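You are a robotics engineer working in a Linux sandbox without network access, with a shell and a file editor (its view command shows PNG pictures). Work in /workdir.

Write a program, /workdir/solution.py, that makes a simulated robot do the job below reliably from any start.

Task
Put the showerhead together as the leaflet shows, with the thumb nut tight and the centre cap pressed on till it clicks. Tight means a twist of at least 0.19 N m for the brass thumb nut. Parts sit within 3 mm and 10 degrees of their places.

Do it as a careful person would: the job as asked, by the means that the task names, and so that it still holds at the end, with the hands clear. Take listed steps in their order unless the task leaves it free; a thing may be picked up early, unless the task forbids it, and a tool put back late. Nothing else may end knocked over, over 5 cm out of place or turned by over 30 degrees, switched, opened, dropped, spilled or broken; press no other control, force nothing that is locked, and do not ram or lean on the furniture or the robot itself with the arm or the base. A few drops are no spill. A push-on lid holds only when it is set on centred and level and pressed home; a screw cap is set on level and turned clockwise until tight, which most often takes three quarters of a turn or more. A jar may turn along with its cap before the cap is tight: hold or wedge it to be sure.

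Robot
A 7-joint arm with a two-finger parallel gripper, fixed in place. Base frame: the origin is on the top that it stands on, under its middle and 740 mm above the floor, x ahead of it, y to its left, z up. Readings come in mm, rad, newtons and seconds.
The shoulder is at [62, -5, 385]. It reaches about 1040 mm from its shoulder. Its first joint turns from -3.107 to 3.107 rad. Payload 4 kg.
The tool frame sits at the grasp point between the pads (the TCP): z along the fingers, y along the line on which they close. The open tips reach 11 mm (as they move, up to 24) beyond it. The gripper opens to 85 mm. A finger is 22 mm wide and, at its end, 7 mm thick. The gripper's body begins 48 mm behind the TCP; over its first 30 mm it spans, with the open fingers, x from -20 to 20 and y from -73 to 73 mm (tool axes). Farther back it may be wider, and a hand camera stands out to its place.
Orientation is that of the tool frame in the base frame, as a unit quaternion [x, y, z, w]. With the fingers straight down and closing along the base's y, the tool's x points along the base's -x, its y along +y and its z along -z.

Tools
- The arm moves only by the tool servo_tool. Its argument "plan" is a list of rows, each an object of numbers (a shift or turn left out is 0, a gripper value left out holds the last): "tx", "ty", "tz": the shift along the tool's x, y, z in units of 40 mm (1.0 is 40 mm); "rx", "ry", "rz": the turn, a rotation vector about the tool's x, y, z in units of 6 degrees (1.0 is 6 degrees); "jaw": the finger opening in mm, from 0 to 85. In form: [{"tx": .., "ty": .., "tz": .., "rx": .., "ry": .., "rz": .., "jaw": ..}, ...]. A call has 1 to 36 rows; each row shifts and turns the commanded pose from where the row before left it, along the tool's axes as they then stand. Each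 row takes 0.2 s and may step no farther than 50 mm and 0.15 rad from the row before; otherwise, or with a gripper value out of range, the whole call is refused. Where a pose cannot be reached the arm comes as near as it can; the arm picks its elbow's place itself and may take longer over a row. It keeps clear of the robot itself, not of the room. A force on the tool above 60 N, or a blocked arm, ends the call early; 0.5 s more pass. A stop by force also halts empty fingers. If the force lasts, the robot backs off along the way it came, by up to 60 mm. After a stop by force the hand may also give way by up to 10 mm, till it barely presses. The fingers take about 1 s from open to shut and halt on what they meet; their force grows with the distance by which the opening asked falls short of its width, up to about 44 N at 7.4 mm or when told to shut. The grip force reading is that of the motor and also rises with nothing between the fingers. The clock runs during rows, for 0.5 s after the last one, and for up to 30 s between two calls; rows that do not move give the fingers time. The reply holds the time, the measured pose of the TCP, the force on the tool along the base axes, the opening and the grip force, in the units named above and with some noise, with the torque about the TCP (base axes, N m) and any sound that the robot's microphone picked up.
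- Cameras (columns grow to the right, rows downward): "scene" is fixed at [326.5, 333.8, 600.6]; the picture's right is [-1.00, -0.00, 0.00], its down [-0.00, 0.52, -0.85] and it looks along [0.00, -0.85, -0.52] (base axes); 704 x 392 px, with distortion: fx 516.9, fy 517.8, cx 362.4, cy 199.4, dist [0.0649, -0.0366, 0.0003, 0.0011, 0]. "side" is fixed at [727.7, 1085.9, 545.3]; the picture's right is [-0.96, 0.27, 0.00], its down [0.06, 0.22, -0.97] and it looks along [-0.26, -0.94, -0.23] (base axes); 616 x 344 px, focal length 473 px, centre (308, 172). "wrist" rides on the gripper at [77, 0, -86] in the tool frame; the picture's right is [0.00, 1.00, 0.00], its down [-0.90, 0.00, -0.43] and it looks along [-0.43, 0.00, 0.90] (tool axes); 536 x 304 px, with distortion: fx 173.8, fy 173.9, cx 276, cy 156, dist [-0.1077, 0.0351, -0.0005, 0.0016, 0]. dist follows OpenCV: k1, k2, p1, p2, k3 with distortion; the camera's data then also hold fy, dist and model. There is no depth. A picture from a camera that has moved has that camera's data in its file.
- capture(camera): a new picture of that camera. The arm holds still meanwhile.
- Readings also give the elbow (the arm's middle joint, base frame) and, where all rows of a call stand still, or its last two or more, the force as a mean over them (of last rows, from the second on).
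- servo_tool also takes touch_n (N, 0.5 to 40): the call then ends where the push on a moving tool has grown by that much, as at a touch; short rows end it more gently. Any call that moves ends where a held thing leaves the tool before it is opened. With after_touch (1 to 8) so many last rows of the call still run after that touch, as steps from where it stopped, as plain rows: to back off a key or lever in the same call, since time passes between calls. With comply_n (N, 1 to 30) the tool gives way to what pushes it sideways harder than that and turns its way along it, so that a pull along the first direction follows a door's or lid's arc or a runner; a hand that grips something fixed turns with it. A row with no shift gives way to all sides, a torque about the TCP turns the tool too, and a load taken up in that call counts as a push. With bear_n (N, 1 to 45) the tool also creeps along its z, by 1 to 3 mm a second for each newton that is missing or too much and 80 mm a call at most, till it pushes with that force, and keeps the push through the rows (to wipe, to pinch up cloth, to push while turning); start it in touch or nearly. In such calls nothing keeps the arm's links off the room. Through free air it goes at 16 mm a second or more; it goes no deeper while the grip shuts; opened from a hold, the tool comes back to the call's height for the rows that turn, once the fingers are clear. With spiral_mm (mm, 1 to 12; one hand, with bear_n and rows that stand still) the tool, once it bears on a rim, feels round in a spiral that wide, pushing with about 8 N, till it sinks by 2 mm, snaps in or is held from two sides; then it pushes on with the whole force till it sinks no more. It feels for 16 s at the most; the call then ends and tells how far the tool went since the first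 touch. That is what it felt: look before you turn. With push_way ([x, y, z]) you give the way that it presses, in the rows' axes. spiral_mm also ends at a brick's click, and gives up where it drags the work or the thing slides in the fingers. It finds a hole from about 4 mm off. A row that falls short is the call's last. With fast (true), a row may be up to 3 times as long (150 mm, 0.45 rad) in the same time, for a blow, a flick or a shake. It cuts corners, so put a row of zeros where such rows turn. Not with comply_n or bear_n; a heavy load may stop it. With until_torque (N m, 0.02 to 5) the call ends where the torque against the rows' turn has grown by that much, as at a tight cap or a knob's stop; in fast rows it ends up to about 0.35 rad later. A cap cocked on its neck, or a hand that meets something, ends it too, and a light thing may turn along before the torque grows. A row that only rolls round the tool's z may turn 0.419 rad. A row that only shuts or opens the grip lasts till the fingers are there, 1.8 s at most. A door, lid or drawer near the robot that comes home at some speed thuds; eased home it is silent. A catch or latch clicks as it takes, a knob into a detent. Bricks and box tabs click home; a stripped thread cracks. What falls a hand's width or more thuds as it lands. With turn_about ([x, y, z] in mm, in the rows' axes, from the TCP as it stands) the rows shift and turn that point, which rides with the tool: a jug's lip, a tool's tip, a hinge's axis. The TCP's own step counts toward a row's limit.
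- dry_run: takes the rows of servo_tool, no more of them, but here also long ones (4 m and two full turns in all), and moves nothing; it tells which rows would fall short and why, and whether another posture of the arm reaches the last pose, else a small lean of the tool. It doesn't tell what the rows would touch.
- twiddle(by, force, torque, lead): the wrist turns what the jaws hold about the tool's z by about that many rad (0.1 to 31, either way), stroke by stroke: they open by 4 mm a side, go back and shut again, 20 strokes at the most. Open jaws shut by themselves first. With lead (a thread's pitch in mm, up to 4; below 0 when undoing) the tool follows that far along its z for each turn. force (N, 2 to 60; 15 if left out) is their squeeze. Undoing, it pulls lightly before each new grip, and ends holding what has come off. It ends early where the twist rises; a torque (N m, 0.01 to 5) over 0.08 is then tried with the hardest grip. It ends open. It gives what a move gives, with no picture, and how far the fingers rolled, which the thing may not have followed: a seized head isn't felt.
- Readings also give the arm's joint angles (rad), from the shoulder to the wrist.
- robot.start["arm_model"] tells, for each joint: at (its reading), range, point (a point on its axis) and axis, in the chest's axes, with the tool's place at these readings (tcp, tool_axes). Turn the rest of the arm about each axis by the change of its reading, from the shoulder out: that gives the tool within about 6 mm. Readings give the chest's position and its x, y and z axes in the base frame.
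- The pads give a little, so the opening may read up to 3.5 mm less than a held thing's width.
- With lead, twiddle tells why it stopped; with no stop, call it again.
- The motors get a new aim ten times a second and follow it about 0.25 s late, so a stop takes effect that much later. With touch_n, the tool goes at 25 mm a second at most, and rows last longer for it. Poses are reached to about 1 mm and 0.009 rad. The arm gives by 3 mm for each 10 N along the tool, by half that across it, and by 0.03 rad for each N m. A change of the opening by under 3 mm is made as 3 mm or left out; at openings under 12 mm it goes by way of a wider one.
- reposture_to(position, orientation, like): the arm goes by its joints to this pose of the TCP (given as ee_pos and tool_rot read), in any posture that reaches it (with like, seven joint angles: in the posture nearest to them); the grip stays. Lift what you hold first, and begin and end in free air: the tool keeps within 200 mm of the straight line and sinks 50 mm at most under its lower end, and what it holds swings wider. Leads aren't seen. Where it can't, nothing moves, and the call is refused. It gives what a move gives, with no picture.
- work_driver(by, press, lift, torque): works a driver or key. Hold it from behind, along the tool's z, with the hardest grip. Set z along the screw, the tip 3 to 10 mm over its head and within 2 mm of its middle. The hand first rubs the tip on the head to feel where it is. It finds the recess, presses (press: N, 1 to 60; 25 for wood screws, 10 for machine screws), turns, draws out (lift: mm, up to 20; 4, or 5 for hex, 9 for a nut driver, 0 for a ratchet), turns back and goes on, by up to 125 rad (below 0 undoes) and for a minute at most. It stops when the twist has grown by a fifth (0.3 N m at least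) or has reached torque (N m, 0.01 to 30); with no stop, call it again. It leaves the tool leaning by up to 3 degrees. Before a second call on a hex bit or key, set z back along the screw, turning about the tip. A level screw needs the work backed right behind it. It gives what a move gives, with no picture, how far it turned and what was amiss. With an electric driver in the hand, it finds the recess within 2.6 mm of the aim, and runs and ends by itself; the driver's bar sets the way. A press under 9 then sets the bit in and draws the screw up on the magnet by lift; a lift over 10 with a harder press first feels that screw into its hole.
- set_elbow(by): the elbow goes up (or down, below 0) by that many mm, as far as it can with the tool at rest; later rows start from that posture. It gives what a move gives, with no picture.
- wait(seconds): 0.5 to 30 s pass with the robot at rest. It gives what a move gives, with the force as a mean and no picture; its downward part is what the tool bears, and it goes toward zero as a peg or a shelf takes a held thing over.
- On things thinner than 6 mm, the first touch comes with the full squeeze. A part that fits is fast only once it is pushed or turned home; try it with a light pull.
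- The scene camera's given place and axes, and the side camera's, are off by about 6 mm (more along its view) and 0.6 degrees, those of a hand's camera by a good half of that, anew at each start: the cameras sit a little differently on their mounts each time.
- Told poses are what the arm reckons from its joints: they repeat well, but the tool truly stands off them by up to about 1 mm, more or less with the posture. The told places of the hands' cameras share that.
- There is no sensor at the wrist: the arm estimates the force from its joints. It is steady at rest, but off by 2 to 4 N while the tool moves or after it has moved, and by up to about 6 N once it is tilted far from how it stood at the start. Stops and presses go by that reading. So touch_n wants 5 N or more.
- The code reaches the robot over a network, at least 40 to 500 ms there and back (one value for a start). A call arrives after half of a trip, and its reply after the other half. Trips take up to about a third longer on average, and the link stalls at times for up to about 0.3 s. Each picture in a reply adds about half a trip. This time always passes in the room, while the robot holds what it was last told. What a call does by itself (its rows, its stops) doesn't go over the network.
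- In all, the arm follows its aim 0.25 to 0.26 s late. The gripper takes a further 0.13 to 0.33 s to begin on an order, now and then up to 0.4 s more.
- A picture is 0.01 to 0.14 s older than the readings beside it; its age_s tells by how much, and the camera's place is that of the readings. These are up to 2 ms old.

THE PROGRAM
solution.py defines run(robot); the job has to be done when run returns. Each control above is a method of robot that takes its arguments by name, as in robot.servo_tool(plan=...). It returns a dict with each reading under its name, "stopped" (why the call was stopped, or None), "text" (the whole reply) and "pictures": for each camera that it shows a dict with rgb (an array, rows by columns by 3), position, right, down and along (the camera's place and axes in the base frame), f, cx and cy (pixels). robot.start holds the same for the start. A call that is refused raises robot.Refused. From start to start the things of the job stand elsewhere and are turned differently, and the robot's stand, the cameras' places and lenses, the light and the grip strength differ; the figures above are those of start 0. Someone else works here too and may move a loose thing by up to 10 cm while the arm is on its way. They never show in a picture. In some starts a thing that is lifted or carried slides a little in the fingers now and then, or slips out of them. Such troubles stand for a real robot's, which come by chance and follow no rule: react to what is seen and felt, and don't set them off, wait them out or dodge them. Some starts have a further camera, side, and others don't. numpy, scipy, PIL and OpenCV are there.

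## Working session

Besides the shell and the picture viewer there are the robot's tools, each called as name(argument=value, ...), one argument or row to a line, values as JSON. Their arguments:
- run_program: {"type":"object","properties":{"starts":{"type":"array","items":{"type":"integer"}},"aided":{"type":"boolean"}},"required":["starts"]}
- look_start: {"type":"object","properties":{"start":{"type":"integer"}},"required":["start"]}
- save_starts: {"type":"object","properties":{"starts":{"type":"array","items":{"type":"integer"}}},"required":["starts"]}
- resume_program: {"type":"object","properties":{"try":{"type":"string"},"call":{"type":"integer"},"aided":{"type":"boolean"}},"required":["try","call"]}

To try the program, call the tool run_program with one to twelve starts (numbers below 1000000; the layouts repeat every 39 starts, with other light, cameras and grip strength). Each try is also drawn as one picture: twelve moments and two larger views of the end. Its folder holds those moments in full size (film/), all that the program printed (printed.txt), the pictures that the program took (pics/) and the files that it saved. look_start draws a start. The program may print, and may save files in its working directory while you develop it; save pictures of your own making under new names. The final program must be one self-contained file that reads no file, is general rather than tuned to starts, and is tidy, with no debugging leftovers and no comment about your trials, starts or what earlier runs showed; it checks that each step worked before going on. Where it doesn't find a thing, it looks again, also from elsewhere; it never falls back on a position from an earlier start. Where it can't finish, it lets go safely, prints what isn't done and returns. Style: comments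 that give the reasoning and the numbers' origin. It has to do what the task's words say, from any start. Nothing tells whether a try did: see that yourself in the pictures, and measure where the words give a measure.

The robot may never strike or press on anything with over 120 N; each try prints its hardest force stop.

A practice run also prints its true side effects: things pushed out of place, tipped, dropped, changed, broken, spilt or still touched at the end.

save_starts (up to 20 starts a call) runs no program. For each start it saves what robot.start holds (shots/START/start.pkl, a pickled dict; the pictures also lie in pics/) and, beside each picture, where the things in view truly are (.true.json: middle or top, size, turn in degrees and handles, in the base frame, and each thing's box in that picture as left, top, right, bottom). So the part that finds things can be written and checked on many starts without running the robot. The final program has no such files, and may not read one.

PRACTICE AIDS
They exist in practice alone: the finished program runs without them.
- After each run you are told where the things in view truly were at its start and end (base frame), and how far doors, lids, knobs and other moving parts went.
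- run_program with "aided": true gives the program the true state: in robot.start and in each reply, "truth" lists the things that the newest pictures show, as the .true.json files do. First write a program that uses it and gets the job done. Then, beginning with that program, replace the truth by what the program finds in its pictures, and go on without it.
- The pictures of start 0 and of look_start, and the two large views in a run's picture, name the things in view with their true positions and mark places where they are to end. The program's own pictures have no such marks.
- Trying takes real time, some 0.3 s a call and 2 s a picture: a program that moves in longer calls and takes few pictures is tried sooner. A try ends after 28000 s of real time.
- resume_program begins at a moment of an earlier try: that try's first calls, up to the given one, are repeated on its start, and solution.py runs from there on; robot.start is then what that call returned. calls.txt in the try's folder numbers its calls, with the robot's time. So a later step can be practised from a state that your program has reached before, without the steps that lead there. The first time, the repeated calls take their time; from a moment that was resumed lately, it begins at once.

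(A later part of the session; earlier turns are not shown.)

```bash
cd /workdir; cat src/p4_arm.py src/p5_plan.py
```

```text
# A hand pose: the TCP, the heading of the camera's side of the hand, and how far the fingers lean towards it.
# The lean turns about the line on which the fingers close, so the pads stay upright and a held part level.
Pose = namedtuple("Pose", "point yaw lean")
SHOULDER = np.array([60.0, 0.0, 385.0])
STILL = [{"tx": 0.0}]
# The wrist camera's told place and axes (right, down, along) in the tool's frame.
CAMERA = np.array([77.0, 0.0, -86.0])
CAMERA_AXES = np.array([[0.0, 1.0, 0.0], [-0.9024, 0.0, -0.4311], [-0.4311, 0.0, 0.9024]]).T


def tool_axes(yaw, lean):
    return turn(UP * yaw) @ np.diag([1.0, -1.0, -1.0]) @ turn([0.0, lean, 0.0])


def azimuth(point):
    return math.atan2(point[1] - ARM_AXIS[1], point[0] - ARM_AXIS[0])


def raised(pose, by):
    return pose._replace(point=pose.point + by * UP)


def wrist_of(pose):
    return pose.point - 310 * (math.sin(pose.lean) * heading(pose.yaw) - math.cos(pose.lean) * UP)


def wrist_turn(pose):
    """About what the last joint reads at this pose: 0 with the camera on the far side of the hand."""
    return wrap(pose.yaw - azimuth(wrist_of(pose)))


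def reachable(pose):
    """The wrist can be 243 to 735 mm from the shoulder and turn 175 degrees each way; near those ends it is clumsy.
    So it is when stretched straight, as by a hand that leans far outwards."""
    if pose.lean > rad(45) and math.cos(pose.yaw - azimuth(pose.point)) > 0.5:
        return False
    return 275 < np.linalg.norm(wrist_of(pose) - SHOULDER) < 718 and abs(wrist_turn(pose)) < rad(140)


class Arm:
    """Moves the hand between poses and keeps track of the commanded pose, the aim, from which all rows count.

    The TCP's readings and the wrist camera's told place differ by a steady shift of about a millimetre, which is more
    than the play of the parts on the post. That skew is averaged over the pictures and added to the readings."""

    def __init__(self, robot):
        self.robot = robot
        self.mount, self.skew, self.reports, self.tints = np.zeros(6), np.zeros(3), "", defaultdict(list)
        self.read(robot.start)
        self.take_aim()

    def read(self, reply):
        self.reply, self.joints = reply, reply["joint angles"]
        self.point = np.array(reply["ee_pos"], float) + self.skew
        self.axes = Rotation.from_quat(reply["tool_rot"]).as_matrix()
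        self.opening = float(reply["gripper_width"])
        self.reports += reply["text"]

    def reported(self, *words):
        """Whether a reply since the last grip has told of one of these."""
        return any(word in self.reports for word in words)

    def take_aim(self):
        """After a stop the arm is commanded to be where it stands."""
        yaw = math.atan2(self.axes[0, 1], -self.axes[1, 1])
        self.aim, self.aim_axes = Pose(self.point, yaw, math.asin(self.axes[:, 2] @ heading(yaw))), self.axes

    def shift_aim(self, by):
        self.aim = self.aim._replace(point=self.aim.point + by)

    def route(self, goal, step):
        """Poses in a straight line to the goal. The yaw goes the way round that keeps the last joint off its ends."""
        start = self.aim
        swing = wrap(azimuth(wrist_of(goal)) - azimuth(wrist_of(start)))
        spin = wrap(goal.yaw - start.yaw)
        if abs(spin - swing) > rad(20):
            spin = wrap(self.joints[6] + spin - swing) - self.joints[6] + swing
        angle = math.hypot(spin, goal.lean - start.lean)
        count = max(1, math.ceil(max(np.linalg.norm(goal.point - start.point) / step, angle / 0.13)))
        return [Pose(start.point + share * (goal.point - start.point), start.yaw + share * spin,
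                     start.lean + share * (goal.lean - start.lean)) for share in np.arange(1, count + 1) / count]

    def rows(self, goal, step):
        rows, point, axes = [], self.aim.point, self.aim_axes
        for pose in self.route(goal, step):
            next_axes = tool_axes(pose.yaw, pose.lean)
            shift = axes.T @ (pose.point - point) / 40
            twist = Rotation.from_matrix(axes.T @ next_axes).as_rotvec() / rad(6)
            rows.append(dict(zip(("tx", "ty", "tz", "rx", "ry", "rz"), map(float, [*shift, *twist]))))
            point, axes = pose.point, next_axes
        return rows

    def servo(self, rows, **options):
        """Run the rows; True if they ran to their end."""
        for first in range(0, len(rows), 36):
            self.read(self.robot.servo_tool(plan=rows[first:first + 36], **options))
            if self.reply["stopped"]:
                self.take_aim()
                return False
        return True

    def go(self, goal, step=40.0, jaw=None, **options):
        rows = self.rows(goal, step)
        if jaw is not None:
            rows[0]["jaw"] = float(jaw)
        if not self.servo(rows, **options):
            return False
        self.aim, self.aim_axes = goal, tool_axes(goal.yaw, goal.lean)
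        return True

    def move(self, goal, step=40.0, jaw=None):
        """A move through free air. Where it ends tells where the aim truly is: a small miss is half due to chance, a
        large one means that the aim was lost track of, and the move is made again. Where it cannot be finished, the arm
        goes back, so as not to be left at the end of a joint."""
        start = self.aim
        for _ in range(3):
            if not self.go(goal, step, jaw):
                raise Miss(f"the arm was stopped ({self.reply['stopped']})")
            askew = Rotation.from_matrix(self.axes.T @ self.aim_axes).magnitude()
            if np.linalg.norm(self.point - goal.point) < 2.5 and askew < 0.02:
                self.shift_aim((self.point - goal.point) / 2)
                return
            self.servo(STILL * 2)
            self.take_aim()
        self.go(start, step)
        self.take_aim()
        raise Miss("the arm does not reach its pose")

    def rise(self, z):
        if self.aim.point[2] < z - 5:
            self.move(self.aim._replace(point=at_height(self.aim.point, z)), step=30)

    def travel(self, goal, z, jaw=None, step=40.0):
        """Up to height z if lower, across to above the goal, and to the goal."""
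        self.rise(z)
        if goal.point[2] < z - 5:
            self.move(goal._replace(point=at_height(goal.point, z)), step, jaw)
        self.move(goal, step, jaw)

    def sink(self, goal, push=8.0, step=4.0):
        """Down to a pose below the hand (True), or until the push has grown by so many newtons (False)."""
        start = self.aim
        if self.go(goal, step, touch_n=push):
            return True
        if "touch" in self.reply["stopped"] or "as was asked" in self.reply["stopped"]:
            # A touch leaves the aim on its line, which is known better than the readings of a hand that is held up.
            share = np.clip((start.point[2] - self.point[2]) / (start.point[2] - goal.point[2]), 0, 1)
            self.aim = goal._replace(point=start.point + share * (goal.point - start.point))
            self.aim_axes = tool_axes(goal.yaw, goal.lean)
        return False

    def roll(self, angle, step=0.4, **options):
        """Turn about the tool's axis, clockwise from above."""
        count = max(1, math.ceil(abs(angle) / step - 1e-6))
        if not self.servo([{"rz": angle / count / rad(6)}] * count, **options):
            return False
        self.aim = self.aim._replace(yaw=self.aim.yaw - angle)
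        self.aim_axes = self.aim_axes @ turn(UP * angle)
        return True

    def set_jaw(self, opening):
        self.servo([{"jaw": float(opening)}] + STILL * 2)

    def unfold(self):
        """Bent over backwards, or with its upper arm twisted, the arm runs into the ends of its joints. It is then put
        in the plain posture, with the elbow up, at a height where even a dip of 50 mm clears the leaflet."""
        if self.joints[1] > 0 and 0.9 < abs(self.joints[2]) < 1.4:
            with suppress(self.robot.Refused):
                self.read(self.robot.set_elbow(by=200.0))
            self.take_aim()
        if self.joints[1] < 0 or abs(self.joints[2]) > 1.4:
            self.rise(360.0)
            yaw = azimuth(self.point)
            with suppress(self.robot.Refused):
                self.read(self.robot.reposture_to(
                    position=(ARM_AXIS + 450 * heading(yaw) + 360 * UP).tolist(),
                    orientation=Rotation.from_matrix(tool_axes(yaw, 0.0)).as_quat().tolist(),
                    like=[yaw, 0.4, 0.0, 1.55, 0.0, 1.2, 0.0]))
            self.take_aim()

    def look(self, camera="wrist"):
        return self.view_of(self.robot.capture(camera=camera)["pictures"][camera], camera)

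    def view_of(self, picture, camera):
        view, tints = View(picture), self.tints[camera]
        if camera == "wrist":
            axes = view.told_axes @ CAMERA_AXES.T
            view.tool = (view.told_position - axes @ CAMERA, axes)
            view.remount(self.mount)
            view.mask_hand(self.opening)
            change = (view.tool[0] - self.point) / (len(tints) + 1)
            self.skew, self.point = self.skew + change, self.point + change
            self.shift_aim(change)
            view.pose = self.aim
        # A camera keeps its colour cast, and a close picture may show little of the table.
        tints.append(table_tint(view))
        view.tint = np.median(tints, axis=0) if len(tints) > 2 else tints[-1]
        view.classes = colour_classes(view)
        return view


# TCP heights. At HIGH the hand clears everything on the table (the leaflet is 265 mm tall), at LOW the showerhead.
HIGH, LOW = 310.0, 150.0
LEANS = np.radians([0, 4, -4, 8, -8, 12, -12, 16, -16, 20, -20, 24, -24, 28, 32, 36, 40])
YAWS = np.radians(np.arange(0, 360, 5))
# A quarter turn apart: at these leans the camera, and the box opposite to it, stay some 15 mm above the table.
TIPPING = (rad(-38), rad(52))
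# The seal gives way to any grip from outside, but holds on to fingers that are spread inside it.
SEAL_GRIP, SEAL_FREE = 38.0, 24.0

# A part in the hand: its foot in the tool's frame, the hand's lean that keeps it level, the opening read, and how the
# part's square hole stands to the hand's yaw.
Hold = namedtuple("Hold", "part foot lean width quarter")


def hand_points(pose, opening):
    """Points on the outside of finger tips, links, camera, the box opposite to it and the wrist."""
    half, tip = opening / 2, tip_reach(opening)
    points = np.vstack([box_corners((-13, 0, 13), (-half - 10, -half - 4, half + 4, half + 10), (tip - 3, tip - 14)),
                        box_corners((-16, 0, 16), (-half - 20, half + 20), (tip - 24,)),
                        box_corners((-22, 0, 22), (-half - 34, half + 34), (tip - 45,)),
                        box_corners((60, 80, 100), (-22, 0, 22), (-66,)),
                        box_corners((-60,), (-25, 0, 25), (-60,)),
                        box_corners((-40, 40), (-40, 40), (-130, -220, -310))])
    return pose.point + points @ tool_axes(pose.yaw, pose.lean).T


class Room:
    """A map of the table, from all pictures so far.

    Where none has shown ground over a wide area, something tall may stand: the leaflet, or a wall behind the
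    table. Where the newest shows bare table, a part can be set down."""
    CELL, HALF = 5.0, 1150.0

    def __init__(self):
        self.bare = self.ground = self.depths = self.points = None

    def add(self, view):
        plan = Plan(view, np.zeros(2), self.HALF, 0.0, self.CELL)
        if self.points is None:
            self.points, self.bare, self.ground = plan.points, np.zeros_like(plan.seen), np.zeros_like(plan.seen)
        # A slanting view is left out: there a camera's small turn on its mount shifts the map by centimetres.
        seen = (plan.seen > 0.99) & (view.position[2] > 0.45 * np.linalg.norm(plan.points - view.position, axis=-1))
        self.bare[seen] = cv2.medianBlur(plan.of("table"), 3)[seen]
        ground = cv2.morphologyEx((plan.of("ground") > 0.8) * np.float32(seen), cv2.MORPH_OPEN, np.ones((7, 7)))
        self.ground = np.maximum(self.ground, ground)
        # The robot's own foot is no obstacle, since the arm keeps clear of it by itself.
        unknown = np.uint8((self.ground == 0) & (np.linalg.norm(self.points - ARM_AXIS, axis=-1) > 230))
        # Tall is what holds a circle of 160 mm, as the leaflet does and the cradle does not, and its corners.
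        tall = unknown * (self.inside(self.inside(unknown) < 80) < 110)
        self.depths = self.inside(tall) - self.inside(1 - tall)

    def inside(self, region):
        return self.CELL * cv2.distanceTransform(np.uint8(region), cv2.DIST_L2, 5)

    def at(self, layer, points):
        cells = np.clip(np.round((points[..., :2] + self.HALF) / self.CELL).astype(int), 0, len(layer) - 1)
        return layer[cells[..., 1], cells[..., 0]]

    def depth(self, points):
        """How far points lie within the outline of something tall; below zero, how far from it."""
        return self.at(self.depths, points)

    def intrusion(self, pose, opening=85.0):
        """How far the hand reaches into that outline, with a margin of 15 mm."""
        points = hand_points(pose, opening)
        return float(np.max(self.depth(points[points[:, 2] < 285]) + 15, initial=0.0))

    def lets_tip(self, part, place, yaw):
        """Whether the hand can lean both ways over a part at this place. Its camera then comes down 135 mm ahead."""
        poses = [Pose(at_height(place, 40.0), yaw, lean) for lean in TIPPING]
        x, y = np.meshgrid(np.arange(-150, 151, 5.0), np.arange(-part.radius - 35, part.radius + 36, 5.0))
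        strip = np.stack([x, y, 0 * x], -1)[np.hypot(x, y) > part.radius + 20]
        return (all(reachable(pose) and not self.intrusion(pose, free_opening(part)) for pose in poses)
                and self.at(self.bare, place + strip @ turn(UP * yaw).T).min() > 0.3)

    def spare_place(self, part, near):
        """A roomy place on bare table, 330 to 600 mm from the arm's axis, and a yaw there: if possible, one at which
        the part could be tipped."""
        score = np.minimum(self.inside(self.bare > 0.5), 100) - 0.1 * np.linalg.norm(self.points - near, axis=-1)
        score -= 1000 * (np.abs(np.linalg.norm(self.points - ARM_AXIS, axis=-1) - 465) > 135)
        score, points = score[::6, ::6].ravel(), self.points[::6, ::6].reshape(-1, 3)
        places = [points[k] for k in np.argsort(-score)[:200] if score[k] > score.max() - 60]
        for place in places:
            for yaw in azimuth(place) + np.radians([85, -85, 100, -100, 70, -70]):
                if all(self.lets_tip(part, place, yaw + rad(off)) for off in (0, -10, 10)):
                    return place, yaw
        return places[0], azimuth(places[0])

    def lookouts(self, near):
        """Places within reach from which to search the table, well clear of any wall, nearest first."""
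        reach = np.linalg.norm(self.points - ARM_AXIS, axis=-1)
        left, places = self.points[(self.depths < -130) & (reach > 300) & (reach < 720)], []
        while len(left):
            places.append(left[np.argmin(np.linalg.norm(left - near, axis=1))])
            left = left[np.linalg.norm(left - places[-1], axis=1) > 230]
        return places


def viewpoints(target, z, slants):
    """For each yaw, the pose at height z from which the camera looks at the target as steeply as it can, with the line
    of sight between these two angles to the tool's axis. The picture ends at 16 degrees; the fingers begin at -35."""
    for yaw in azimuth(target) + np.radians([0, 30, -30, 60, -60, 90, -90, 120, -120]):
        for lean in LEANS:
            camera = tool_axes(yaw, lean) @ CAMERA
            sight = np.clip(0.0, lean + rad(slants[0]), lean + rad(slants[1]))
            ahead = camera @ heading(yaw) + (z + camera[2] - target[2]) * math.tan(sight)
            pose = Pose(at_height(target - ahead * heading(yaw), z), yaw, lean)
            if reachable(pose):
                yield pose
                break


def tips_at(point, yaw, lean, opening):
    """The pose that puts the point midway between the finger tips."""
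    return Pose(point - tip_reach(opening) * tool_axes(yaw, lean)[:, 2], yaw, lean)


def grip_pose(part, foot, yaw, lean):
    """A leaning finger ends in a slanting edge, 22 mm long. Its low corner has to clear the table, so a part that lies
    there is taken nearer to that corner. The limiter is taken 3.5 mm further from it than the edge's middle, since its
    socket is too near the post for a finger on that side."""
    slope, half = abs(math.tan(lean)), 11 * math.cos(lean)
    if part is LIMITER:
        lowest, span = part.depth, half + 3.5
    else:
        lowest = 0.8 - foot[2]
        span = float(np.clip((part.depth + 1 - lowest) / max(slope, 1e-6), 5.0, half))
    depth = max(part.depth, lowest + span * slope) + (half - span) * slope
    tips = foot + (half - span) * (1 if lean > 0 else -1) * heading(yaw) + depth * UP
    return tips_at(tips, yaw, lean, SEAL_GRIP if part is SEAL else 2 * part.radius)


def grips(part, foot, yaws=YAWS):
    """For each yaw, the grip that leans least."""
    for yaw in yaws:
        for lean in LEANS:
            pose = grip_pose(part, foot, yaw, lean)
            if reachable(pose) and reachable(raised(pose, 60)):
                yield pose
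                break


def tipping_grip(part, middle, yaw, leans, after):
    """The grip from which the hand can lean over and set the part down with its middle at the height after.

    At either lean, the low corner of the finger tips just clears the table."""
    ups = np.array([tool_axes(0.0, lean)[2, ::2] for lean in leans])
    x, z = np.linalg.solve(ups, np.array([middle[2], after]) - 0.8 - 11 * np.abs(ups[:, 0]))
    return tips_at(middle - tool_axes(yaw, leans[0]) @ [x, 0.0, z], yaw, leans[0], 2 * part.radius)


def crowding(views, part, foot):
    """A function of the hand's pose at this part: how many of its low points may be inside something. A point is free
    if some view shows table, rack or the part itself behind it."""
    rims = np.vstack([circle(foot + z * UP, part.radius + 2, LIGHT).points for z in (0.0, part.height)])
    outlines = [cv2.convexHull(np.round(view.project(rims)).astype(np.int32)) for view in views]
    grounds = [cv2.fillConvexPoly(view.classes["ground"].copy(), outline, 1.0) for view, outline in zip(views, outlines)]

    def crowded(pose):
        points = hand_points(pose, free_opening(part))
        points = points[points[:, 2] < 125]
        free = np.max([view.sample(ground, view.project(points)) for view, ground in zip(views, grounds)], axis=0)
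        return float((1 - free).sum())

    return crowded


def carrying(hold, foot, yaw):
    """The pose that brings the held part's foot to this point."""
    return Pose(foot - tool_axes(yaw, hold.lean) @ hold.foot, yaw, hold.lean)


def free_opening(part):
    return SEAL_FREE if part is SEAL else 2 * part.radius + 13
```

```bash
cd /workdir; cat src/p6_job.py
```

```text
# Poses for measuring the camera's mount: turn from the azimuth (degrees) and distance back from the post (mm).
CALIBRATION = ((0, 60), (-90, 60), (-90, 0), (0, 0), (90, 0), (90, 60))
# Where a part that catches is tried next: mm along and across the hand's yaw, and degrees of twist. The play is about
# 0.7 mm and 5 degrees each way. The fingers centre a part across the hand, so it is mostly off along it.
HOPS = ((0, 0, 0), (1.2, 0, 0), (-1.2, 0, 0), (0, 0, 6), (0, 0, -6), (0, 1, 0), (0, -1, 0), (2.4, 0, 0), (-2.4, 0, 0),
        (1, 0, 6), (-1, 0, 6), (1, 0, -6), (-1, 0, -6), (3.6, 0, 0), (-3.6, 0, 0))
# Height of the nut's foot where its thread begins, and of the TCP where the hand and what it holds clear the post.
THREAD_START, OVER_POST = 79.1, 130.0
# A part is home when its top is felt within this many mm of its place; the task allows 3.
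HOME = 2.0


class Job:
    def __init__(self, robot):
        self.arm, self.room = Arm(robot), Room()
        self.cameras = [name for name in robot.start["pictures"] if name != "wrist"]
        self.overviews = [self.arm.view_of(picture, name) for name, picture in robot.start["pictures"].items()]
        for view in self.overviews:
            self.room.add(view)
        self.origin, self.yaw, self.hold = None, None, None
        # Of the part whose turn it is: whether it may no longer stand as it was laid out, where it was last seen, where
        # its top pointed after it was last tipped, and the yaws at which it has been gripped.
        self.astray, self.last_seen, self.top, self.tried = False, [], None, []

    def travel(self, goal, z, jaw=None, step=40.0):
        """By way of height z, or over everything where something tall may stand between here and there."""
        arm, room = self.arm, self.room
        arm.rise(z)
        above = goal._replace(point=at_height(goal.point, max(z, goal.point[2])))
        intrusions = [room.intrusion(pose) for pose in [arm.aim, *arm.route(above, 20.0)]]
        if max(intrusions) > max(intrusions[0], intrusions[-1]) + 30:
            z = HIGH
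        arm.travel(goal, z, jaw, step)

    def on_body(self, points):
        """Points in the body's frame."""
        return (points - self.origin) @ turn(UP * self.yaw)

    # ---- Finding things

    def look_at(self, target, z, slants):
        """A picture from the viewpoint that keeps best clear of tall things, or from the next if the arm does not get
        there. The leaflet leans back, so that the hand may reach a little way into its outline."""
        poses = [(self.room.intrusion(pose), pose) for pose in viewpoints(target, z, slants)]
        poses = [(depth / 3 + abs(wrist_turn(pose)) / rad(30) + abs(pose.lean) / rad(4), pose)
                 for depth, pose in poses if depth < 45]
        for _, pose in sorted(poses, key=lambda option: option[0])[:5]:
            with suppress(Miss):
                self.travel(pose, z, jaw=85)
                view = self.arm.look()
                self.room.add(view)
                return view
        return None

    def survey(self, target, slants=(-15, -15)):
        with suppress(Miss):
            self.arm.unfold()
        return self.look_at(target, HIGH, slants)

    def guesses(self, spot, first=()):
        """Places worth a look: where spot(view) points in the pictures at hand, then in new ones, then all over the
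        table, with more pictures from the fixed cameras, for which the arm may have been in the way."""
        visited = list(first)

        def best_of(views):
            places = []
            for _, point, *_ in sorted((found for view in views for found in spot(view)), key=lambda found: -found[0]):
                new = all(np.linalg.norm((point - place)[:2]) > 70 for place in visited)
                if new and len(places) < 2 and self.room.depth(point) < 60:
                    places.append(point)
                    visited.append(point)
            return places

        yield from first
        yield from best_of(self.overviews)
        yield from best_of([self.arm.look(name) for name in self.cameras])
        for number, place in enumerate(self.room.lookouts(visited[0] if visited else self.arm.point)):
            yield place
            if number % 3 == 0:
                yield from best_of([self.arm.look(name) for name in self.cameras])

    def find_body(self):
        """Find the body, and on its cradle measure how the wrist camera sits on its mount."""
        for guess in self.guesses(lambda view: spot_body(view, ARM_AXIS, 950)):
            view = self.survey(guess)
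            for _, point, yaw in spot_body(view, guess, 400) if view else []:
                fit = fit_outlines([view], cradle_outlines, upright, [*point[:2], yaw], [30, 30, 0.2], [10, 6, 3, 2])
                if fit.share > 0.6 and self.room.depth(point) < 0 and self.calibrate(view, fit.values):
                    self.overviews.append(view)
                    return
        raise Trouble("the body was not found")

    def calibrate(self, first, values):
        """The cradle stands still while the hand turns over it, so a fit to all views also gives the camera's mount."""
        post, views = at_height(values, 0.0), [first]
        for degrees, back in CALIBRATION:
            yaw = azimuth(post) + rad(degrees)
            pose = Pose(at_height(post - back * heading(yaw), OVER_POST), yaw, 0.0)
            if self.room.intrusion(pose) < 45:
                with suppress(Miss):
                    self.travel(pose, OVER_POST)
                    views.append(self.arm.look())

        def place(values):
            for view in views:
                view.remount(values[3:])
            return upright(values)

        fit = fit_outlines(views, body_outlines, place, [*values, *np.zeros(6)],
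                           [10, 10, 0.1, 3, 3, 4, 0.006, 0.006, 0.006], [7, 5, 3, 2, 2])
        if fit.share < 0.7 or len(views) < 4:
            return False
        self.origin, self.yaw, self.arm.mount = at_height(fit.values, 0.0), fit.values[2], fit.values[3:]
        return True

    def spot(self, view, part, middle, half):
        """Head, handle and post share their colours with the parts, so what is spotted there does not count."""
        return [(score, point) for score, point in spot_part(view, part, middle, half, self.astray)
                if off_body(self.on_body(point)) > 0]

    def close_in(self, part, point):
        """A view from straight above what was spotted at this point, its score there, and its place."""
        for _ in range(3):
            view = self.look_at(point, LOW, (-20, 3)) if self.room.depth(point) < -5 else None
            found = self.spot(view, part, point, 150) if view else []
            if not found:
                break
            if np.linalg.norm((found[0][1] - point)[:2]) < 25:
                return view, *found[0]
            point = found[0][1]
        return None, 0.0, point

    def locate(self, part):
        """The part's middle, the way that its top points, and the views of it. It is measured from straight above,
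        where neither its height nor the blur of its outline shifts it."""
        for guess in self.guesses(lambda view: self.spot(view, part, ARM_AXIS, 950), self.last_seen):
            high = self.survey(guess)
            found = self.spot(high, part, guess, 290) if high else []
            for point in [point for _, point in found if self.room.depth(point) < -5][:2]:
                low, score, point = self.close_in(part, point)
                middle, top = lie_of(low, part, point) if low else (None, None)
                if top is not None or (self.astray and score > 0.45):
                    self.last_seen = [middle]
                    self.overviews[len(self.cameras) + 2:] = [high]
                    return middle, top, [high, low]
        if self.astray:
            raise Trouble(f"the {part.name} was not found")
        self.astray = True
        return self.locate(part)

    # ---- Taking a part

    def choose_grip(self, part, poses, crowded):
        """The grip that is least crowded, then least leaning, then easiest on the wrist, and unlike those tried."""
        options = [(crowded(pose) + self.room.intrusion(pose, free_opening(part)) / 5
                    + abs(pose.lean) / rad(4) + abs(wrist_turn(pose)) / rad(60)
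                    + sum(8 * max(math.cos(2 * (pose.yaw - old)), 0) for old in self.tried), pose) for pose in poses]
        if not options:
            raise Trouble(f"the {part.name} is out of reach")
        return min(options, key=lambda option: option[0])[1]

    def approach(self, part, pose):
        self.tried.append(pose.yaw)
        self.travel(pose, LOW, jaw=free_opening(part))

    def fetch(self, part):
        """Find the part, see from close by that it is still there, and take it."""
        middle, top, views = self.locate(part)
        if top is None or top[2] < 0.5:
            self.set_right(part, middle, top, views)
            raise Miss(f"the {part.name} had fallen over")
        foot = middle - part.height / 2 * UP
        pose = self.choose_grip(part, grips(part, foot), crowding(views, part, foot))
        self.approach(part, raised(pose, 45))
        view = self.arm.look()
        fit = fit_part(view, part, foot)
        if fit.share < 0.4 or np.linalg.norm(fit.values - foot) > 4:
            self.tried.pop()
            raise Miss(f"the {part.name} is no longer where it was")
        self.grip(part, foot, pose, quarter_heading(view, part, foot)[0] if part in (MAT, PLATE) else 0.0)

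    def grip(self, part, foot, pose, quarter=0.0, clear=30.0):
        """Take the part and lift it gently. One that is astray may rest on something; it is taken all the same, but then
        it is not known how it sits in the fingers."""
        arm = self.arm
        arm.move(raised(pose, clear), step=15)
        untouched, self.astray = not self.astray, True
        early = not arm.sink(pose, step=5) and arm.point[2] > pose.point[2] + 2
        if early and untouched:
            raise Miss(f"the fingers met something at the {part.name}")
        if early:
            arm.go(raised(arm.aim, 3.0))
        elif abs(arm.point[2] - pose.point[2]) > 0.7:
            arm.go(raised(arm.aim, 0.7 * (pose.point[2] - arm.point[2])))
        arm.reports = ""
        arm.set_jaw(SEAL_GRIP if part is SEAL else 0.0)
        self.hold = Hold(part, (foot - arm.point) @ arm.axes * [1, 0, 1], pose.lean, arm.opening, quarter - pose.yaw)
        # Something that does not come with a pull of 25 N is not a loose part.
        if arm.opening < 2.5 or not arm.go(raised(arm.aim, 15), step=5, touch_n=25.0) and self.holding():
            self.release()
            raise Miss(f"the {part.name} is not between the fingers")
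        if early or part is not SEAL and abs(self.hold.width - 2 * part.radius) > 3.5:
            self.hold = self.hold._replace(lean=0.0)
            raise Miss(f"the {part.name} sits askew in the fingers")

    def holding(self):
        """Fingers that are spread inside the seal fold at any touch, so that their opening tells nothing."""
        arm, hold = self.arm, self.hold
        if hold is None or arm.reported("left the tool"):
            return False
        return hold.part is SEAL or arm.opening > max(hold.width - 3 if hold.part in PARTS else 0.0, 2.5)

    def release(self):
        arm, part = self.arm, self.hold.part
        self.hold = None
        if part is SEAL:
            # Closing fingers reach further, so the hand first makes room for that.
            arm.go(raised(arm.aim, 1.5))
            arm.set_jaw(SEAL_FREE + 2)
        else:
            arm.set_jaw(min(max(arm.opening, 2 * part.radius) + 10, 85))
        arm.go(raised(arm.aim, 15), step=6)
        arm.rise(OVER_POST)

    def set_down(self, place, yaw, z):
        """Carry the held part at height z to a place, or as far as the arm gets, and lower it until it rests."""
        arm, pose = self.arm, carrying(self.hold, place, yaw)
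        with suppress(Miss):
            self.travel(raised(pose, max(25.0, z - pose.point[2])), z, step=25)
        if self.holding():
            arm.sink(raised(arm.aim, pose.point[2] - 25 - arm.aim.point[2]), push=6.0)
        self.last_seen = [at_height(arm.point + arm.axes @ self.hold.foot, 0.0)]
        self.release()

    def put_down(self):
        """Set a part that is still in the hand down on bare table; one that is not is looked for below the hand."""
        if self.holding():
            place, yaw = self.room.spare_place(self.hold.part, self.arm.point)
            self.set_down(place, yaw if abs(self.hold.lean) < rad(22) else azimuth(place), OVER_POST + 10)
        elif self.hold:
            self.last_seen, self.hold = [at_height(self.arm.point, 0.0)], None
        self.arm.rise(LOW)

    # ---- Rescuing a part that has fallen

    def set_right(self, part, middle, top, views):
        """Tip a fallen part's top up by a quarter turn. Where there is no room for that, or where the part lies askew,
        it is only taken up, to be set down on bare table."""
        arm, foot = self.arm, at_height(middle, 0.0)
        lying = top is not None and abs(top[2]) < 0.5
        if lying and self.top is not None and top @ self.top < 0:
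            top = -top
        ways = [math.atan2(top[1], top[0])] if lying else YAWS[::2]
        shape = part._replace(height=2 * part.radius if lying else part.height, depth=1.0)
        after = part.height / 2 if lying else part.radius
        tippings = [tipping_grip(part, middle, way + about, leans, after)
                    for way in ways for about, leans in ((0.0, TIPPING), (math.pi, TIPPING[::-1]))
                    if top is not None and self.room.lets_tip(shape, foot, way + about)]
        plain = grips(shape, foot, [ways[0], ways[0] + math.pi] if lying else YAWS)
        pose = self.choose_grip(shape, tippings or plain, crowding(views, shape, foot))
        self.approach(shape, raised(pose._replace(lean=pose.lean / 2) if tippings else pose, 90))
        self.grip(shape, foot, pose, clear=shape.height + 8 if tippings else 60.0)
        if tippings:
            axes, lean = arm.axes, sum(TIPPING) - pose.lean
            held = self.hold.foot + middle[2] * axes[2]
            self.hold = self.hold._replace(lean=lean, foot=held - after * tool_axes(0.0, lean)[2])
            self.set_down(foot, pose.yaw, 0.0)
            self.top = arm.axes @ axes.T @ top
            arm.move(arm.aim._replace(lean=0.0))

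    def newcomer(self, part, before):
        """What has appeared on the body or against it since that picture, which may lie any way and mirror anything:
        its middle, the heading of its long axis and its stretch, or None."""
        self.travel(before.pose, HIGH, jaw=85)
        after = self.arm.look()
        plan, change = novelty(before, after, self.origin)
        size = math.hypot(part.radius, part.height / 2) + 2
        area = plan.ring(change, 0, size) * math.pi * size ** 2 * (off_body(self.on_body(plan.points)) < part.radius)
        # Seen edge-on, the plate covers least: some 200 square mm.
        for _, point, _ in plan.peaks(area, 3 * part.radius + 30, size, most=1):
            for _ in range(3):
                point, way, stretch = blob_of(plan, change * (np.linalg.norm(plan.points - point, axis=-1) < size + 6))
            return point, way, stretch
        return None

    def clear_body(self, part, before):
        """Take the part off the body, if it lies there, and set it down on bare table. However a round part leans, its
        level diameter is the long axis of its outline, and the fingers close along that."""
        shape, stack = part._replace(depth=1.0), float(np.clip(part.seat, 42.0, NUT.seat))
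        for _ in range(5):
            found = self.newcomer(part, before)
            if found is None:
                return
            point, way, stretch = found
            floor = stack if np.linalg.norm((point - self.origin)[:2]) < 30 else 0.0
            sight = point - before.position
            foot = at_height(point + sight * (floor + part.height / 2 + 10 - point[2]) / sight[2], floor)

            def crowded(pose):
                points = np.vstack([hand_points(pose, opening) for opening in (free_opening(shape), 2 * part.radius)])
                return (2.0 * in_body(self.on_body(points), stack).sum()
                        + 0.3 * np.linalg.norm((pose.point - foot)[:2])
                        + 60 * stretch * math.cos(pose.yaw - way) ** 2 * (part is not LIMITER))

            poses = [pose._replace(point=pose.point + aside * heading(pose.yaw))
                     for pose in grips(shape, foot, YAWS[::2]) for aside in (0, -4, 4, -8, 8)]
            pose = self.choose_grip(shape, poses, crowded)
            with suppress(Miss):
                self.approach(shape, raised(pose, OVER_POST - pose.point[2]))
                self.grip(shape, foot, pose, clear=OVER_POST - pose.point[2])
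            self.put_down()

    # ---- Fitting it

    def seat_of(self, part):
        return at_height(self.origin + (SOCKET[0] * heading(self.yaw) if part is LIMITER else 0.0), part.seat)

    def placing_yaw(self):
        """Of the yaws that suit the held part, the reachable one that is easiest on the wrist."""
        hold = self.hold
        if hold.part is LIMITER:
            # The wide side of the grip goes towards the handle, as far as the wrist can turn.
            outward = azimuth(self.origin)
            return outward + np.clip(wrap(self.yaw + math.pi * (hold.lean > 0) - outward), -rad(168), rad(168))
        if hold.part is SEAL:
            # The fingers stand inside the ring, to either side of the limiter.
            yaws = self.yaw + np.radians([0, 180])
        elif hold.part in (MAT, PLATE):
            yaws = self.yaw - hold.quarter + np.radians([0, 90, 180, 270])
        else:
            yaws = YAWS
        poses = [carrying(hold, self.seat_of(hold.part), yaw) for yaw in yaws]
        return min(poses, key=lambda pose: abs(wrist_turn(pose)) + 10 * (not reachable(pose))
                   + self.room.intrusion(pose) / 30).yaw

    def bring(self):
        """Carry the held part to just above the post."""
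        pose = carrying(self.hold, at_height(self.seat_of(self.hold.part), POST_TOP + 10), self.placing_yaw())
        self.travel(pose, pose.point[2], step=30)

    def feel_down(self, seat, yaw, caught=None):
        """Lower the held part towards its seat. Where it catches, lift it a little and try beside that place; where it
        then goes further and catches again, begin anew from there. Returns how far above the seat it ends."""
        arm, hold = self.arm, self.hold
        for along, across, twist in HOPS[caught is not None:]:
            if twist and hold.part not in (MAT, PLATE):
                continue
            place = seat + turn(UP * yaw) @ [along, across, 0]
            pose = carrying(hold, place, yaw + rad(twist))
            if caught is not None:
                arm.go(raised(arm.aim, 2.0))
            arm.go(pose._replace(point=at_height(pose.point, arm.aim.point[2])))
            if self.holding():
                # The rubber mat is a push fit on the post's square and takes about 10 N.
                arm.sink(raised(pose, -6), push=16.0 if hold.part is MAT else 8.0)
            if not self.holding():
                raise Miss(f"the {hold.part.name} slipped out")
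            gap = (arm.point + arm.axes @ hold.foot - seat)[2]
            if gap < hold.part.near:
                return gap
            if caught is not None and gap < caught - 2:
                return self.feel_down(place, pose.yaw, gap)
            caught = gap if caught is None else caught
        return gap

    def lower(self):
        """Thread the held part down the post until it rests on its seat, and let it go."""
        part = self.hold.part
        seat = at_height(self.seat_of(part), THREAD_START if part is NUT else part.seat)
        if self.feel_down(seat, self.placing_yaw()) > part.slack:
            raise Miss(f"the {part.name} does not go down to its seat")
        if part is CAP:
            self.arm.sink(raised(self.arm.aim, -16), push=22.0, step=2.0)
        self.release()

    def feel_top(self, part, push):
        """Press the part home with the finger tips; returns how far its top then stands above where it belongs."""
        arm = self.arm
        top = self.seat_of(part) + part.height * UP + (6.5 * heading(self.yaw) if part is LIMITER else 0.0)
        pose = min((tips_at(top, yaw, 0.0, part.feel) for yaw in (self.yaw, self.yaw + math.pi)),
                   key=lambda pose: abs(wrap(pose.yaw - arm.aim.yaw)) + 10 * (not reachable(pose)))
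        self.travel(pose._replace(point=at_height(pose.point, OVER_POST)), OVER_POST, jaw=part.feel)
        arm.sink(raised(pose, -12), push)
        height = arm.point[2] - tip_reach(arm.opening)
        arm.rise(OVER_POST + 5)
        return height - top[2]

    def screw_down(self, undo_first):
        """Run the nut down its thread in strokes, until two of them have ended at a twist well over the 0.19 N m asked.

        The twist that the arm reads wanders as its posture changes, so the strokes are slow and only a stop at the
        start of one counts. The thread takes six turns, or eleven strokes; well after that, a weak grip that slips is
        asked for just over the twist that is needed."""
        arm, stroke, stops = self.arm, 3.6, 0
        pose = tips_at(at_height(self.origin, NUT.seat + 4), azimuth(self.origin) + stroke / 2, 0.0, 2 * NUT.radius)
        first = pose._replace(yaw=pose.yaw - stroke) if undo_first else pose
        self.travel(raised(first, OVER_POST - pose.point[2]), OVER_POST, jaw=38)
        arm.sink(first)
        for number in range(-1 if undo_first else 0, 24):
            arm.set_jaw(0)
            if abs(arm.opening - 2 * NUT.radius) > 3:
                arm.set_jaw(38)
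                raise Miss("the thumb nut is not on the post")
            if number < 0:
                arm.roll(-stroke)
                continue
            # A light push downwards makes the thread catch.
            arm.go(raised(arm.aim, -1.0))
            if not arm.roll(stroke, step=0.1, until_torque=0.25 if number < 17 else 0.2):
                stops += abs(wrap(arm.aim.yaw - pose.yaw)) < 0.65
            if stops == 2:
                break
            arm.set_jaw(38)
            arm.roll(wrap(arm.aim.yaw - pose.yaw + stroke / 2) - stroke / 2)
            arm.move(pose)
        arm.set_jaw(38)
        arm.rise(OVER_POST)
        return stops == 2

    def fit(self, part):
        """Put one part in its place, and make sure that it is there."""
        self.astray, self.last_seen, self.top, self.tried = False, [], None, []
        arm, on_head, excess = self.arm, False, 0.0
        before = self.survey(self.origin, (-20, 3))
        for _ in range(16):
            try:
                self.put_down()
                if not on_head:
                    if self.astray and before:
                        self.clear_body(part, before)
                    self.fetch(part)
                    self.bring()
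                    self.lower()
                tight = part is not NUT or self.screw_down(on_head and excess > HOME)
                excess = self.feel_top(part, 25.0 if part is CAP else 10.0)
                if excess > HOME:
                    excess = self.feel_top(part, 18.0)
                if abs(excess) < HOME and tight and (part is not CAP or arm.reported("snap", "click")):
                    return
                on_head, self.last_seen = part is NUT, [self.origin]
            except Miss:
                # A part that left the hand over the post may have fallen into its place, which is felt next.
                slipped = self.hold is not None and not self.holding()
                on_head = slipped and np.linalg.norm((arm.point - self.origin)[:2]) < 45
        raise Trouble(f"the {part.name} could not be fitted")


def run(robot):
    job, todo = Job(robot), list(PARTS)
    try:
        job.find_body()
        while todo:
            job.fit(todo[0])
            todo.pop(0)
        print("The showerhead is put together.")
    except (Trouble, robot.Refused) as trouble:
        print(f"Stopped: {trouble}. Not fitted: {', '.join(part.name for part in todo)}.")
    try:
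        job.put_down()
    except (Trouble, robot.Refused) as trouble:
        print(f"The hand could not be withdrawn: {trouble}.")
```

```bash
cd /workdir; cat dev/trace.py dev/s.py dev/e.sh dev/f.sh dev/sh.py dev/t35.py; ls runs
```

```text
# ---------------- development tracing
import pickle, traceback, functools
np.set_printoptions(precision=2, suppress=True, linewidth=220)
LOG = open('log.txt', 'w')
DEPTH = [0]
SHOTS = []
CTX = {'part': None, 'stack': [], 'job': None}
def log(*a):
    print(' ' * DEPTH[0] + ' '.join(str(x) for x in a), file=LOG); LOG.flush()
def brief(x):
    if isinstance(x, Part): return x.name
    if isinstance(x, View): return 'view'
    if isinstance(x, Pose): return f'P({x.point},{math.degrees(wrap(x.yaw)):.0f},{math.degrees(x.lean):.0f})'
    if isinstance(x, Fit): return f'Fit({x.values},{x.share:.2f},{x.error:.2f})'
    if isinstance(x, (list, tuple)): return '[' + ','.join(brief(y) for y in x[:6]) + ']'
    if isinstance(x, (float, np.floating)): return f'{x:.2f}'
    if callable(x): return 'fn'
    return str(x)
def traced(f, name, args=True):
    @functools.wraps(f)
    def g(*a, **k):
        shown = [x for x in a if not isinstance(x, (Job, Arm))]
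        if name == 'fit': CTX['part'] = a[1]
        if isinstance(a[0], Job): CTX['job'] = a[0]
        if args: log('>', name, *map(brief, shown), k or '')
        DEPTH[0] += 1; CTX['stack'].append(name)
        try:
            r = f(*a, **k)
        except Exception as e:
            DEPTH[0] -= 1; CTX['stack'].pop(); log('! ', name, repr(e)); raise
        DEPTH[0] -= 1; CTX['stack'].pop()
        if r is not None: log('<', name, brief(r))
        return r
    return g
for n, f in list(vars(Job).items()):
    if callable(f) and n not in ('__init__', 'guesses', 'on_body', 'approach', 'seat_of', 'look_at', 'holding', 'survey', 'look_down', 'travel'):
        setattr(Job, n, traced(f, n, n not in ('spot', 'choose_grip', 'placing_yaw')))
for n in ('fit_part', 'quarter_heading'):
    globals()[n] = traced(globals()[n], n, False)
class Spy:
    def __init__(s, r): s.r = r; s.start = r.start; s.Refused = r.Refused; s.n = 0; s.last = r.start
    def __getattr__(s, name):
        def call(**k):
            l = getattr(s.r, name)(**k); s.n += 1
            if name == 'capture':
                job, part = CTX['job'], CTX['part']
                t = [x for x in l.get('truth') or [] if part and part.name in x['name']]
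                pic = l['pictures'][k['camera']]
                SHOTS.append(dict(call=s.n, camera=k['camera'], part=part and part.name, stack=list(CTX['stack']), truth=l.get('truth'),
                    pic={a: b for a, b in pic.items()}, point=job.arm.point, axes=job.arm.axes, opening=job.arm.opening, mount=job.arm.mount,
                    origin=job.origin, yaw=job.yaw, hold=job.hold and (job.hold.foot, job.hold.foot, job.hold.lean)))
                msg = ''
                if t:
                    t = t[0]; foot = np.array([*t['centre'][:2], t['foot_top_z'][0]])
                    msg = f"truth {foot} yaw {t['yaw']} tilt {t['tilt']}" + (f' inhand {(foot - job.arm.point) @ job.arm.axes - job.hold.foot} skew {job.arm.skew}' if job.hold else '')
                log(f'#{s.n} shot{len(SHOTS) - 1}', k['camera'], msg)
            elif 'ee_pos' in l:
                s.last = l; job = CTX['job']
                extra = [x for x in l['text'].split('\n') if x.split(':')[0] not in ('time', 'ee_pos', 'tool_rot', 'wrist_force', 'wrist_torque', 'gripper_width', 'gripper_force', 'joint angles', 'elbow', "joints allow a turn about the tool's z of", 'chest position', 'chest axes', 'mean force')]
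                o = {a: b for a, b in k.items() if a not in ('plan', 'push_way', 'position', 'orientation', 'like')}; extra = [x.replace('; the commanded pose is now the measured one', '; c=m').replace('the force on the tool changed by as much as was asked', 'touch') for x in extra]
                log(f"#{s.n} t{l['time']:.0f} {name[:5]}{len(k.get('plan', []))}", np.array(l['ee_pos']) + (CTX['job'].arm.skew if CTX['job'] else 0), 'F', np.array(l['wrist_force']), 'Tz', l['wrist_torque'][2], 'w', l['gripper_width'], 'g', l['gripper_force'], f"J3 {l['joint angles'][2]:.2f} J7 {l['joint angles'][6]:.2f} e{l['elbow'][2]:.0f}", o or '', extra or '', f'foot {(np.array(l["ee_pos"]) + job.arm.skew + job.arm.axes @ job.hold.foot)[2]:.1f}' if job and job.hold and 'touch_n' in k else '')
            return l
        return call
_run = run
def run(robot):
    try:
        spy = Spy(robot); _run(spy)
        if CTX['job'].origin is not None:
            job = CTX['job']; job.look_at(job.origin + 60 * UP, LOW, (-20, 3)); log('END', job.origin, job.yaw, job.arm.mount, job.arm.skew)
    except Exception:
        log(traceback.format_exc()); raise
    finally:
        pickle.dump(SHOTS, open('shots.pkl', 'wb'))
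import sys,re,glob,os
for run in sorted(sum([glob.glob('/workdir/runs/'+a+'*') for a in sys.argv[1:]],[])):
    L=open(run+'/log.txt').read().split('\n'); print('==',os.path.basename(run),open(run+'/printed.txt').read().strip()[-150:])
    cur=None; rows=[]; stack=[]
    for l in L:
        t=l.strip()
        if l.startswith('> fit '): rows.append([t.split()[-1][:4]+':']); cur=rows[-1]; hops=0
        if cur is None:
            if t.startswith('!') or 'repos' in t: print('  ',t[:150])
            continue
        if t.startswith('< choose_grip'): m=re.search(r',(-?\d+)\)',t); cur.append('G'+(m.group(1) if m.group(1) not in('0','-0') else ''))
        elif t.startswith('< feel_top'): cur.append('top%+.1f'%float(t.split()[-1]))
        elif t.startswith('< screw_down'): cur.append('screw'+t.split()[-1][0])
        elif t.startswith('> take_again'): cur.append('AGAIN')
        elif t.startswith('> flip') or t.startswith('> stand') or t.startswith('> nudge'): cur.append(t.split()[1].upper())
        elif t.startswith('> see_held'): stack=['s']
        elif t.startswith('#') and 'inhand' in t and stack:
            v=[float(x) for x in re.search(r'inhand \[(.*?)\]',t).group(1).split()]; tilt=re.search(r'tilt (\d+)',t).group(1)
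            if max(map(abs,v[::2]))>2.6 or int(tilt)>3: cur.append('inh(%.1f,%.1f,%.1f t%s)'%(*v,tilt))
            stack=[]
        elif t.startswith('!') and re.match(r'! +(fetch|bring|lower|fit|take_again|put_down|rescue|feel_top|screw_down) ',t): cur.append('!'+re.sub(r'.*(Miss|Trouble)\(.','',t)[-52:-2].replace('the ','').replace('; commanded pose is now measured one','')+'!')
        elif t.startswith('#') and 'heard' in t: cur.append('<'+re.search(r'heard: ([a-z ]*)',t).group(1)[:14]+'>')
        elif t.startswith('#') and 'repos' in t: cur.append('REPOS')
        elif t.startswith('#') and re.search(r'shot\d+ (scene|side)',t): cur.append('c')
        if t.startswith('#') and ' foot ' in t: cur.append(t.split()[-1])
        if t.startswith('#') and 'left the tool' in t: cur.append('LEFT'+t.split()[0])
        if t.startswith('Traceback'): cur.append('CRASH')
    print('   '+' | '.join(' '.join(r) for r in rows))
# usage: e.sh run from-pattern nlines width: events only
sed -n "/$2/,\$p" /workdir/runs/$1/log.txt | grep -v "< spot\|placing_yaw\|put_down \$\|> release\|> lower\|> bring\|fit_part\|close_in\|> newcomer\|quarter\|> locate\|> feel_top" | grep -v "servo[0-9]* .* e[0-9]*   *\$" | sed -E "s/ +/ /g; s/\[ /[/g; s/F \[[^]]*\] Tz [-0-9.]* //; s/ J3 .* e[0-9]+//; s/; the commanded pose now lies[^]]*//; s/\{'touch_n': ([0-9]*).0\}/T\1/; s/stopped in row/row/" | head -${3:-60} | cut -c1-${4:-150}
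# usage: f.sh run from-pattern nlines
grep -v "< spot \[\]" /workdir/runs/$1/log.txt | sed -n "/$2/,\$p" | head -${3:-60} | sed -E 's/ +/ /g; s/\[ /[/g' | cut -c1-${4:-200}
exec(open('/workdir/dev/lib.py').read())
def shots(run):
    S=pickle.load(open(run+'/shots.pkl','rb'))
    for s in S:
        if s['camera']=='wrist':
            p=s['pic']; u,_,vt=np.linalg.svd(np.array([p['right'],p['down'],p['along']]).T@CAMR_.T); s['axes0'],s['point0']=s['axes'],s['point']
            s['axes']=u@vt; s['point']=np.array(p['position'])-s['axes']@np.array([77,0,-86.])
    return S
def mk(s,classes=True,mount=None):
    v=View(s['pic']); v.tool=(s['point'],s['axes']) if s['camera']=='wrist' else None
    if v.tool: v.remount(s['mount'] if mount is None else mount); v.mask_hand(s['opening'])
    if classes: v.tint=table_tint(v); v.classes=colour_classes(v)
    return v
def partof(s): return [p for p in PARTS if p.name==s['part']][0]
def truth(s,name=None):
    t=[x for x in s['truth'] or [] if (name or s['part']) in x['name']]
    return (np.array([*t[0]['centre'][:2],t[0]['foot_top_z'][0]]),t[0]) if t else (None,None)
def draw(v,outs,o,A,h,size=340):
    px=v.project(o); x0,y0=px[0]-h,px[1]-h; k=size/(2*h)
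    M=np.array([[k,0,-(x0)*k],[0,k,-(y0)*k]]); im=cv2.warpAffine(vis.gain(v.rgb),M,(size,size),flags=cv2.INTER_CUBIC)
    for ol in outs:
        if len(ol.points):
            for p in v.project(o+ol.points@A.T): cv2.circle(im,(int(round((p[0]-x0)*k)),int(round((p[1]-y0)*k))),1,(255,0,255),-1)
    return im
exec(open('/workdir/dev/sh.py').read())
run=sys.argv[1]; S=shots(run); ims=[]
for a in sys.argv[2:]:
    k,name=a.split(':'); k=int(k); s=S[k]; v=mk(s); p=[q for q in PARTS if name in q.name][0]; f,t=truth(s,p.name)
    if f is None: print(a,'no truth'); continue
    c=np.array(t['centre']); d=np.linalg.norm(c-v.position); F=spot_part(v,p,c,40,True)
    im=draw(v,[],c,None,(p.radius+14)*v.focal[0]/d,300); cv2.putText(im,f"{k} {F[0][0] if F else 0:.2f} z{s['point'][2]:.0f} tilt{t['tilt']}",(3,15),0,0.5,(0,0,255)); ims.append(im)
vis.save('/workdir/dev/o.png',vis.grid(ims,6))
003_start4
004_start4
005_start4
006_start0
006_start12
006_start13
006_start35
006_start4
006_start9
007_start4
008_start4
009_start4
010_start4
011_start4
012_start4
013_start4
014_start4
015_start4
016_start4
017_start4
018_start4
019_start4
020_start0
020_start13
020_start14
020_start9
021_start0
022_start0
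023_start13
023_start25
023_start37
023_start9
024_start13
025_start9
026_start14
027_start14
028_start14
029_start14
030_start14
031_start14
032_start13
032_start21
032_start30
032_start37
033_start0
033_start21
033_start4
```

```bash
cd /workdir; python3 dev/s.py 033 | cut -c1-2500; cat runs/033_start0/printed.txt; ls runs/033_start0 runs/033_start0/film
```

```text
== 033_start0 (stopped in row 2: the force on the tool passed its limit at 75 N (the readings are from after the stop); the commanded pose is now the measured one).
   limi: G 15.9 top-10.7 G 15.4 33.3 top-0.4 | seal: G 31.5 top-3.8 G LEFT#91 42.0 !stop))! !stop))! !stop))! !stop))! !stop))! !stop))! !stop))! !stop))! !stop))! !stop))! !stop))! !stop))! !stop))! !stop))! !seal could not be fitted! !stop))!
== 033_start21 Stopped: the flow limiter could not be fitted. Not fitted: flow limiter, seal, rotor, spray chamber, nozzle mat, face plate, thumb nut, centre cap.
   limi: G 15.2 top-10.4 G 15.2 !flow limiter had fallen over! -0.0 G 15.3 !flow limiter had fallen over! 0.0 G 15.1 !flow limiter had fallen over! 0.0 G 15.4 !flow limiter had fallen over! -0.1 G 15.0 !flow limiter had fallen over! -0.0 G 15.9 !flow limiter had fallen over! 0.1 G 14.8 !flow limiter had fallen over! -0.2 G 14.0 !flow limiter had fallen over! -0.0 G 16.0 !flow limiter had fallen over! -0.7 G 15.6 !flow limiter had fallen over! 0.3 G 15.3 !flow limiter had fallen over! -0.2 G 15.7 !flow limiter had fallen over! 0.1 G 15.3 !flow limiter had fallen over! 0.3 G 15.7 !flow limiter had fallen over! !flow limiter could not be fitted! 0.2
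== 033_start4 Stopped: the spray chamber was not found. Not fitted: spray chamber, nozzle mat, face plate, thumb nut, centre cap.
   limi: G 15.1 G 15.6 !flow limiter had fallen over! -0.3 G-38 15.3 0.6 !flow limiter had fallen over! G 15.2 32.6 top-0.7 | seal: G 31.3 top-4.0 G 12.0 75.1 LEFT#132 G 14.9 36.8 top-0.3 | roto: G 14.4 top-11.5 G 15.2 -1.1 G 15.1 49.9 top-1.0 | cham: G 14.6 top-4.5 G 15.1 0.0 G-38 !spray chamber is not between fingers! c c c c G24 5.2 !spray chamber had fallen over! 1.4 REPOS G24 5.6 !spray chamber had fallen over! -0.1 REPOS c c c c c c c c !spray chamber was not found! !spray chamber was not found!
Stopped: the seal could not be fitted. Not fitted: seal, rotor, spray chamber, nozzle mat, face plate, thumb nut, centre cap.
The hand could not be withdrawn: the arm was stopped (stopped in row 2: the force on the tool passed its limit at 75 N (the readings are from after the stop); the commanded pose is now the measured one).
runs/033_start0:
calls.txt
film
film.png
log.txt
pics
printed.txt
shots.pkl
solution.py

runs/033_start0/film:
00_0s.png
01_12s.png
02_32s.png
03_43s.png
04_56s.png
05_76s.png
06_86s.png
07_102s.png
08_114s.png
09_131s.png
10_157s.png
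11_170s.png
```

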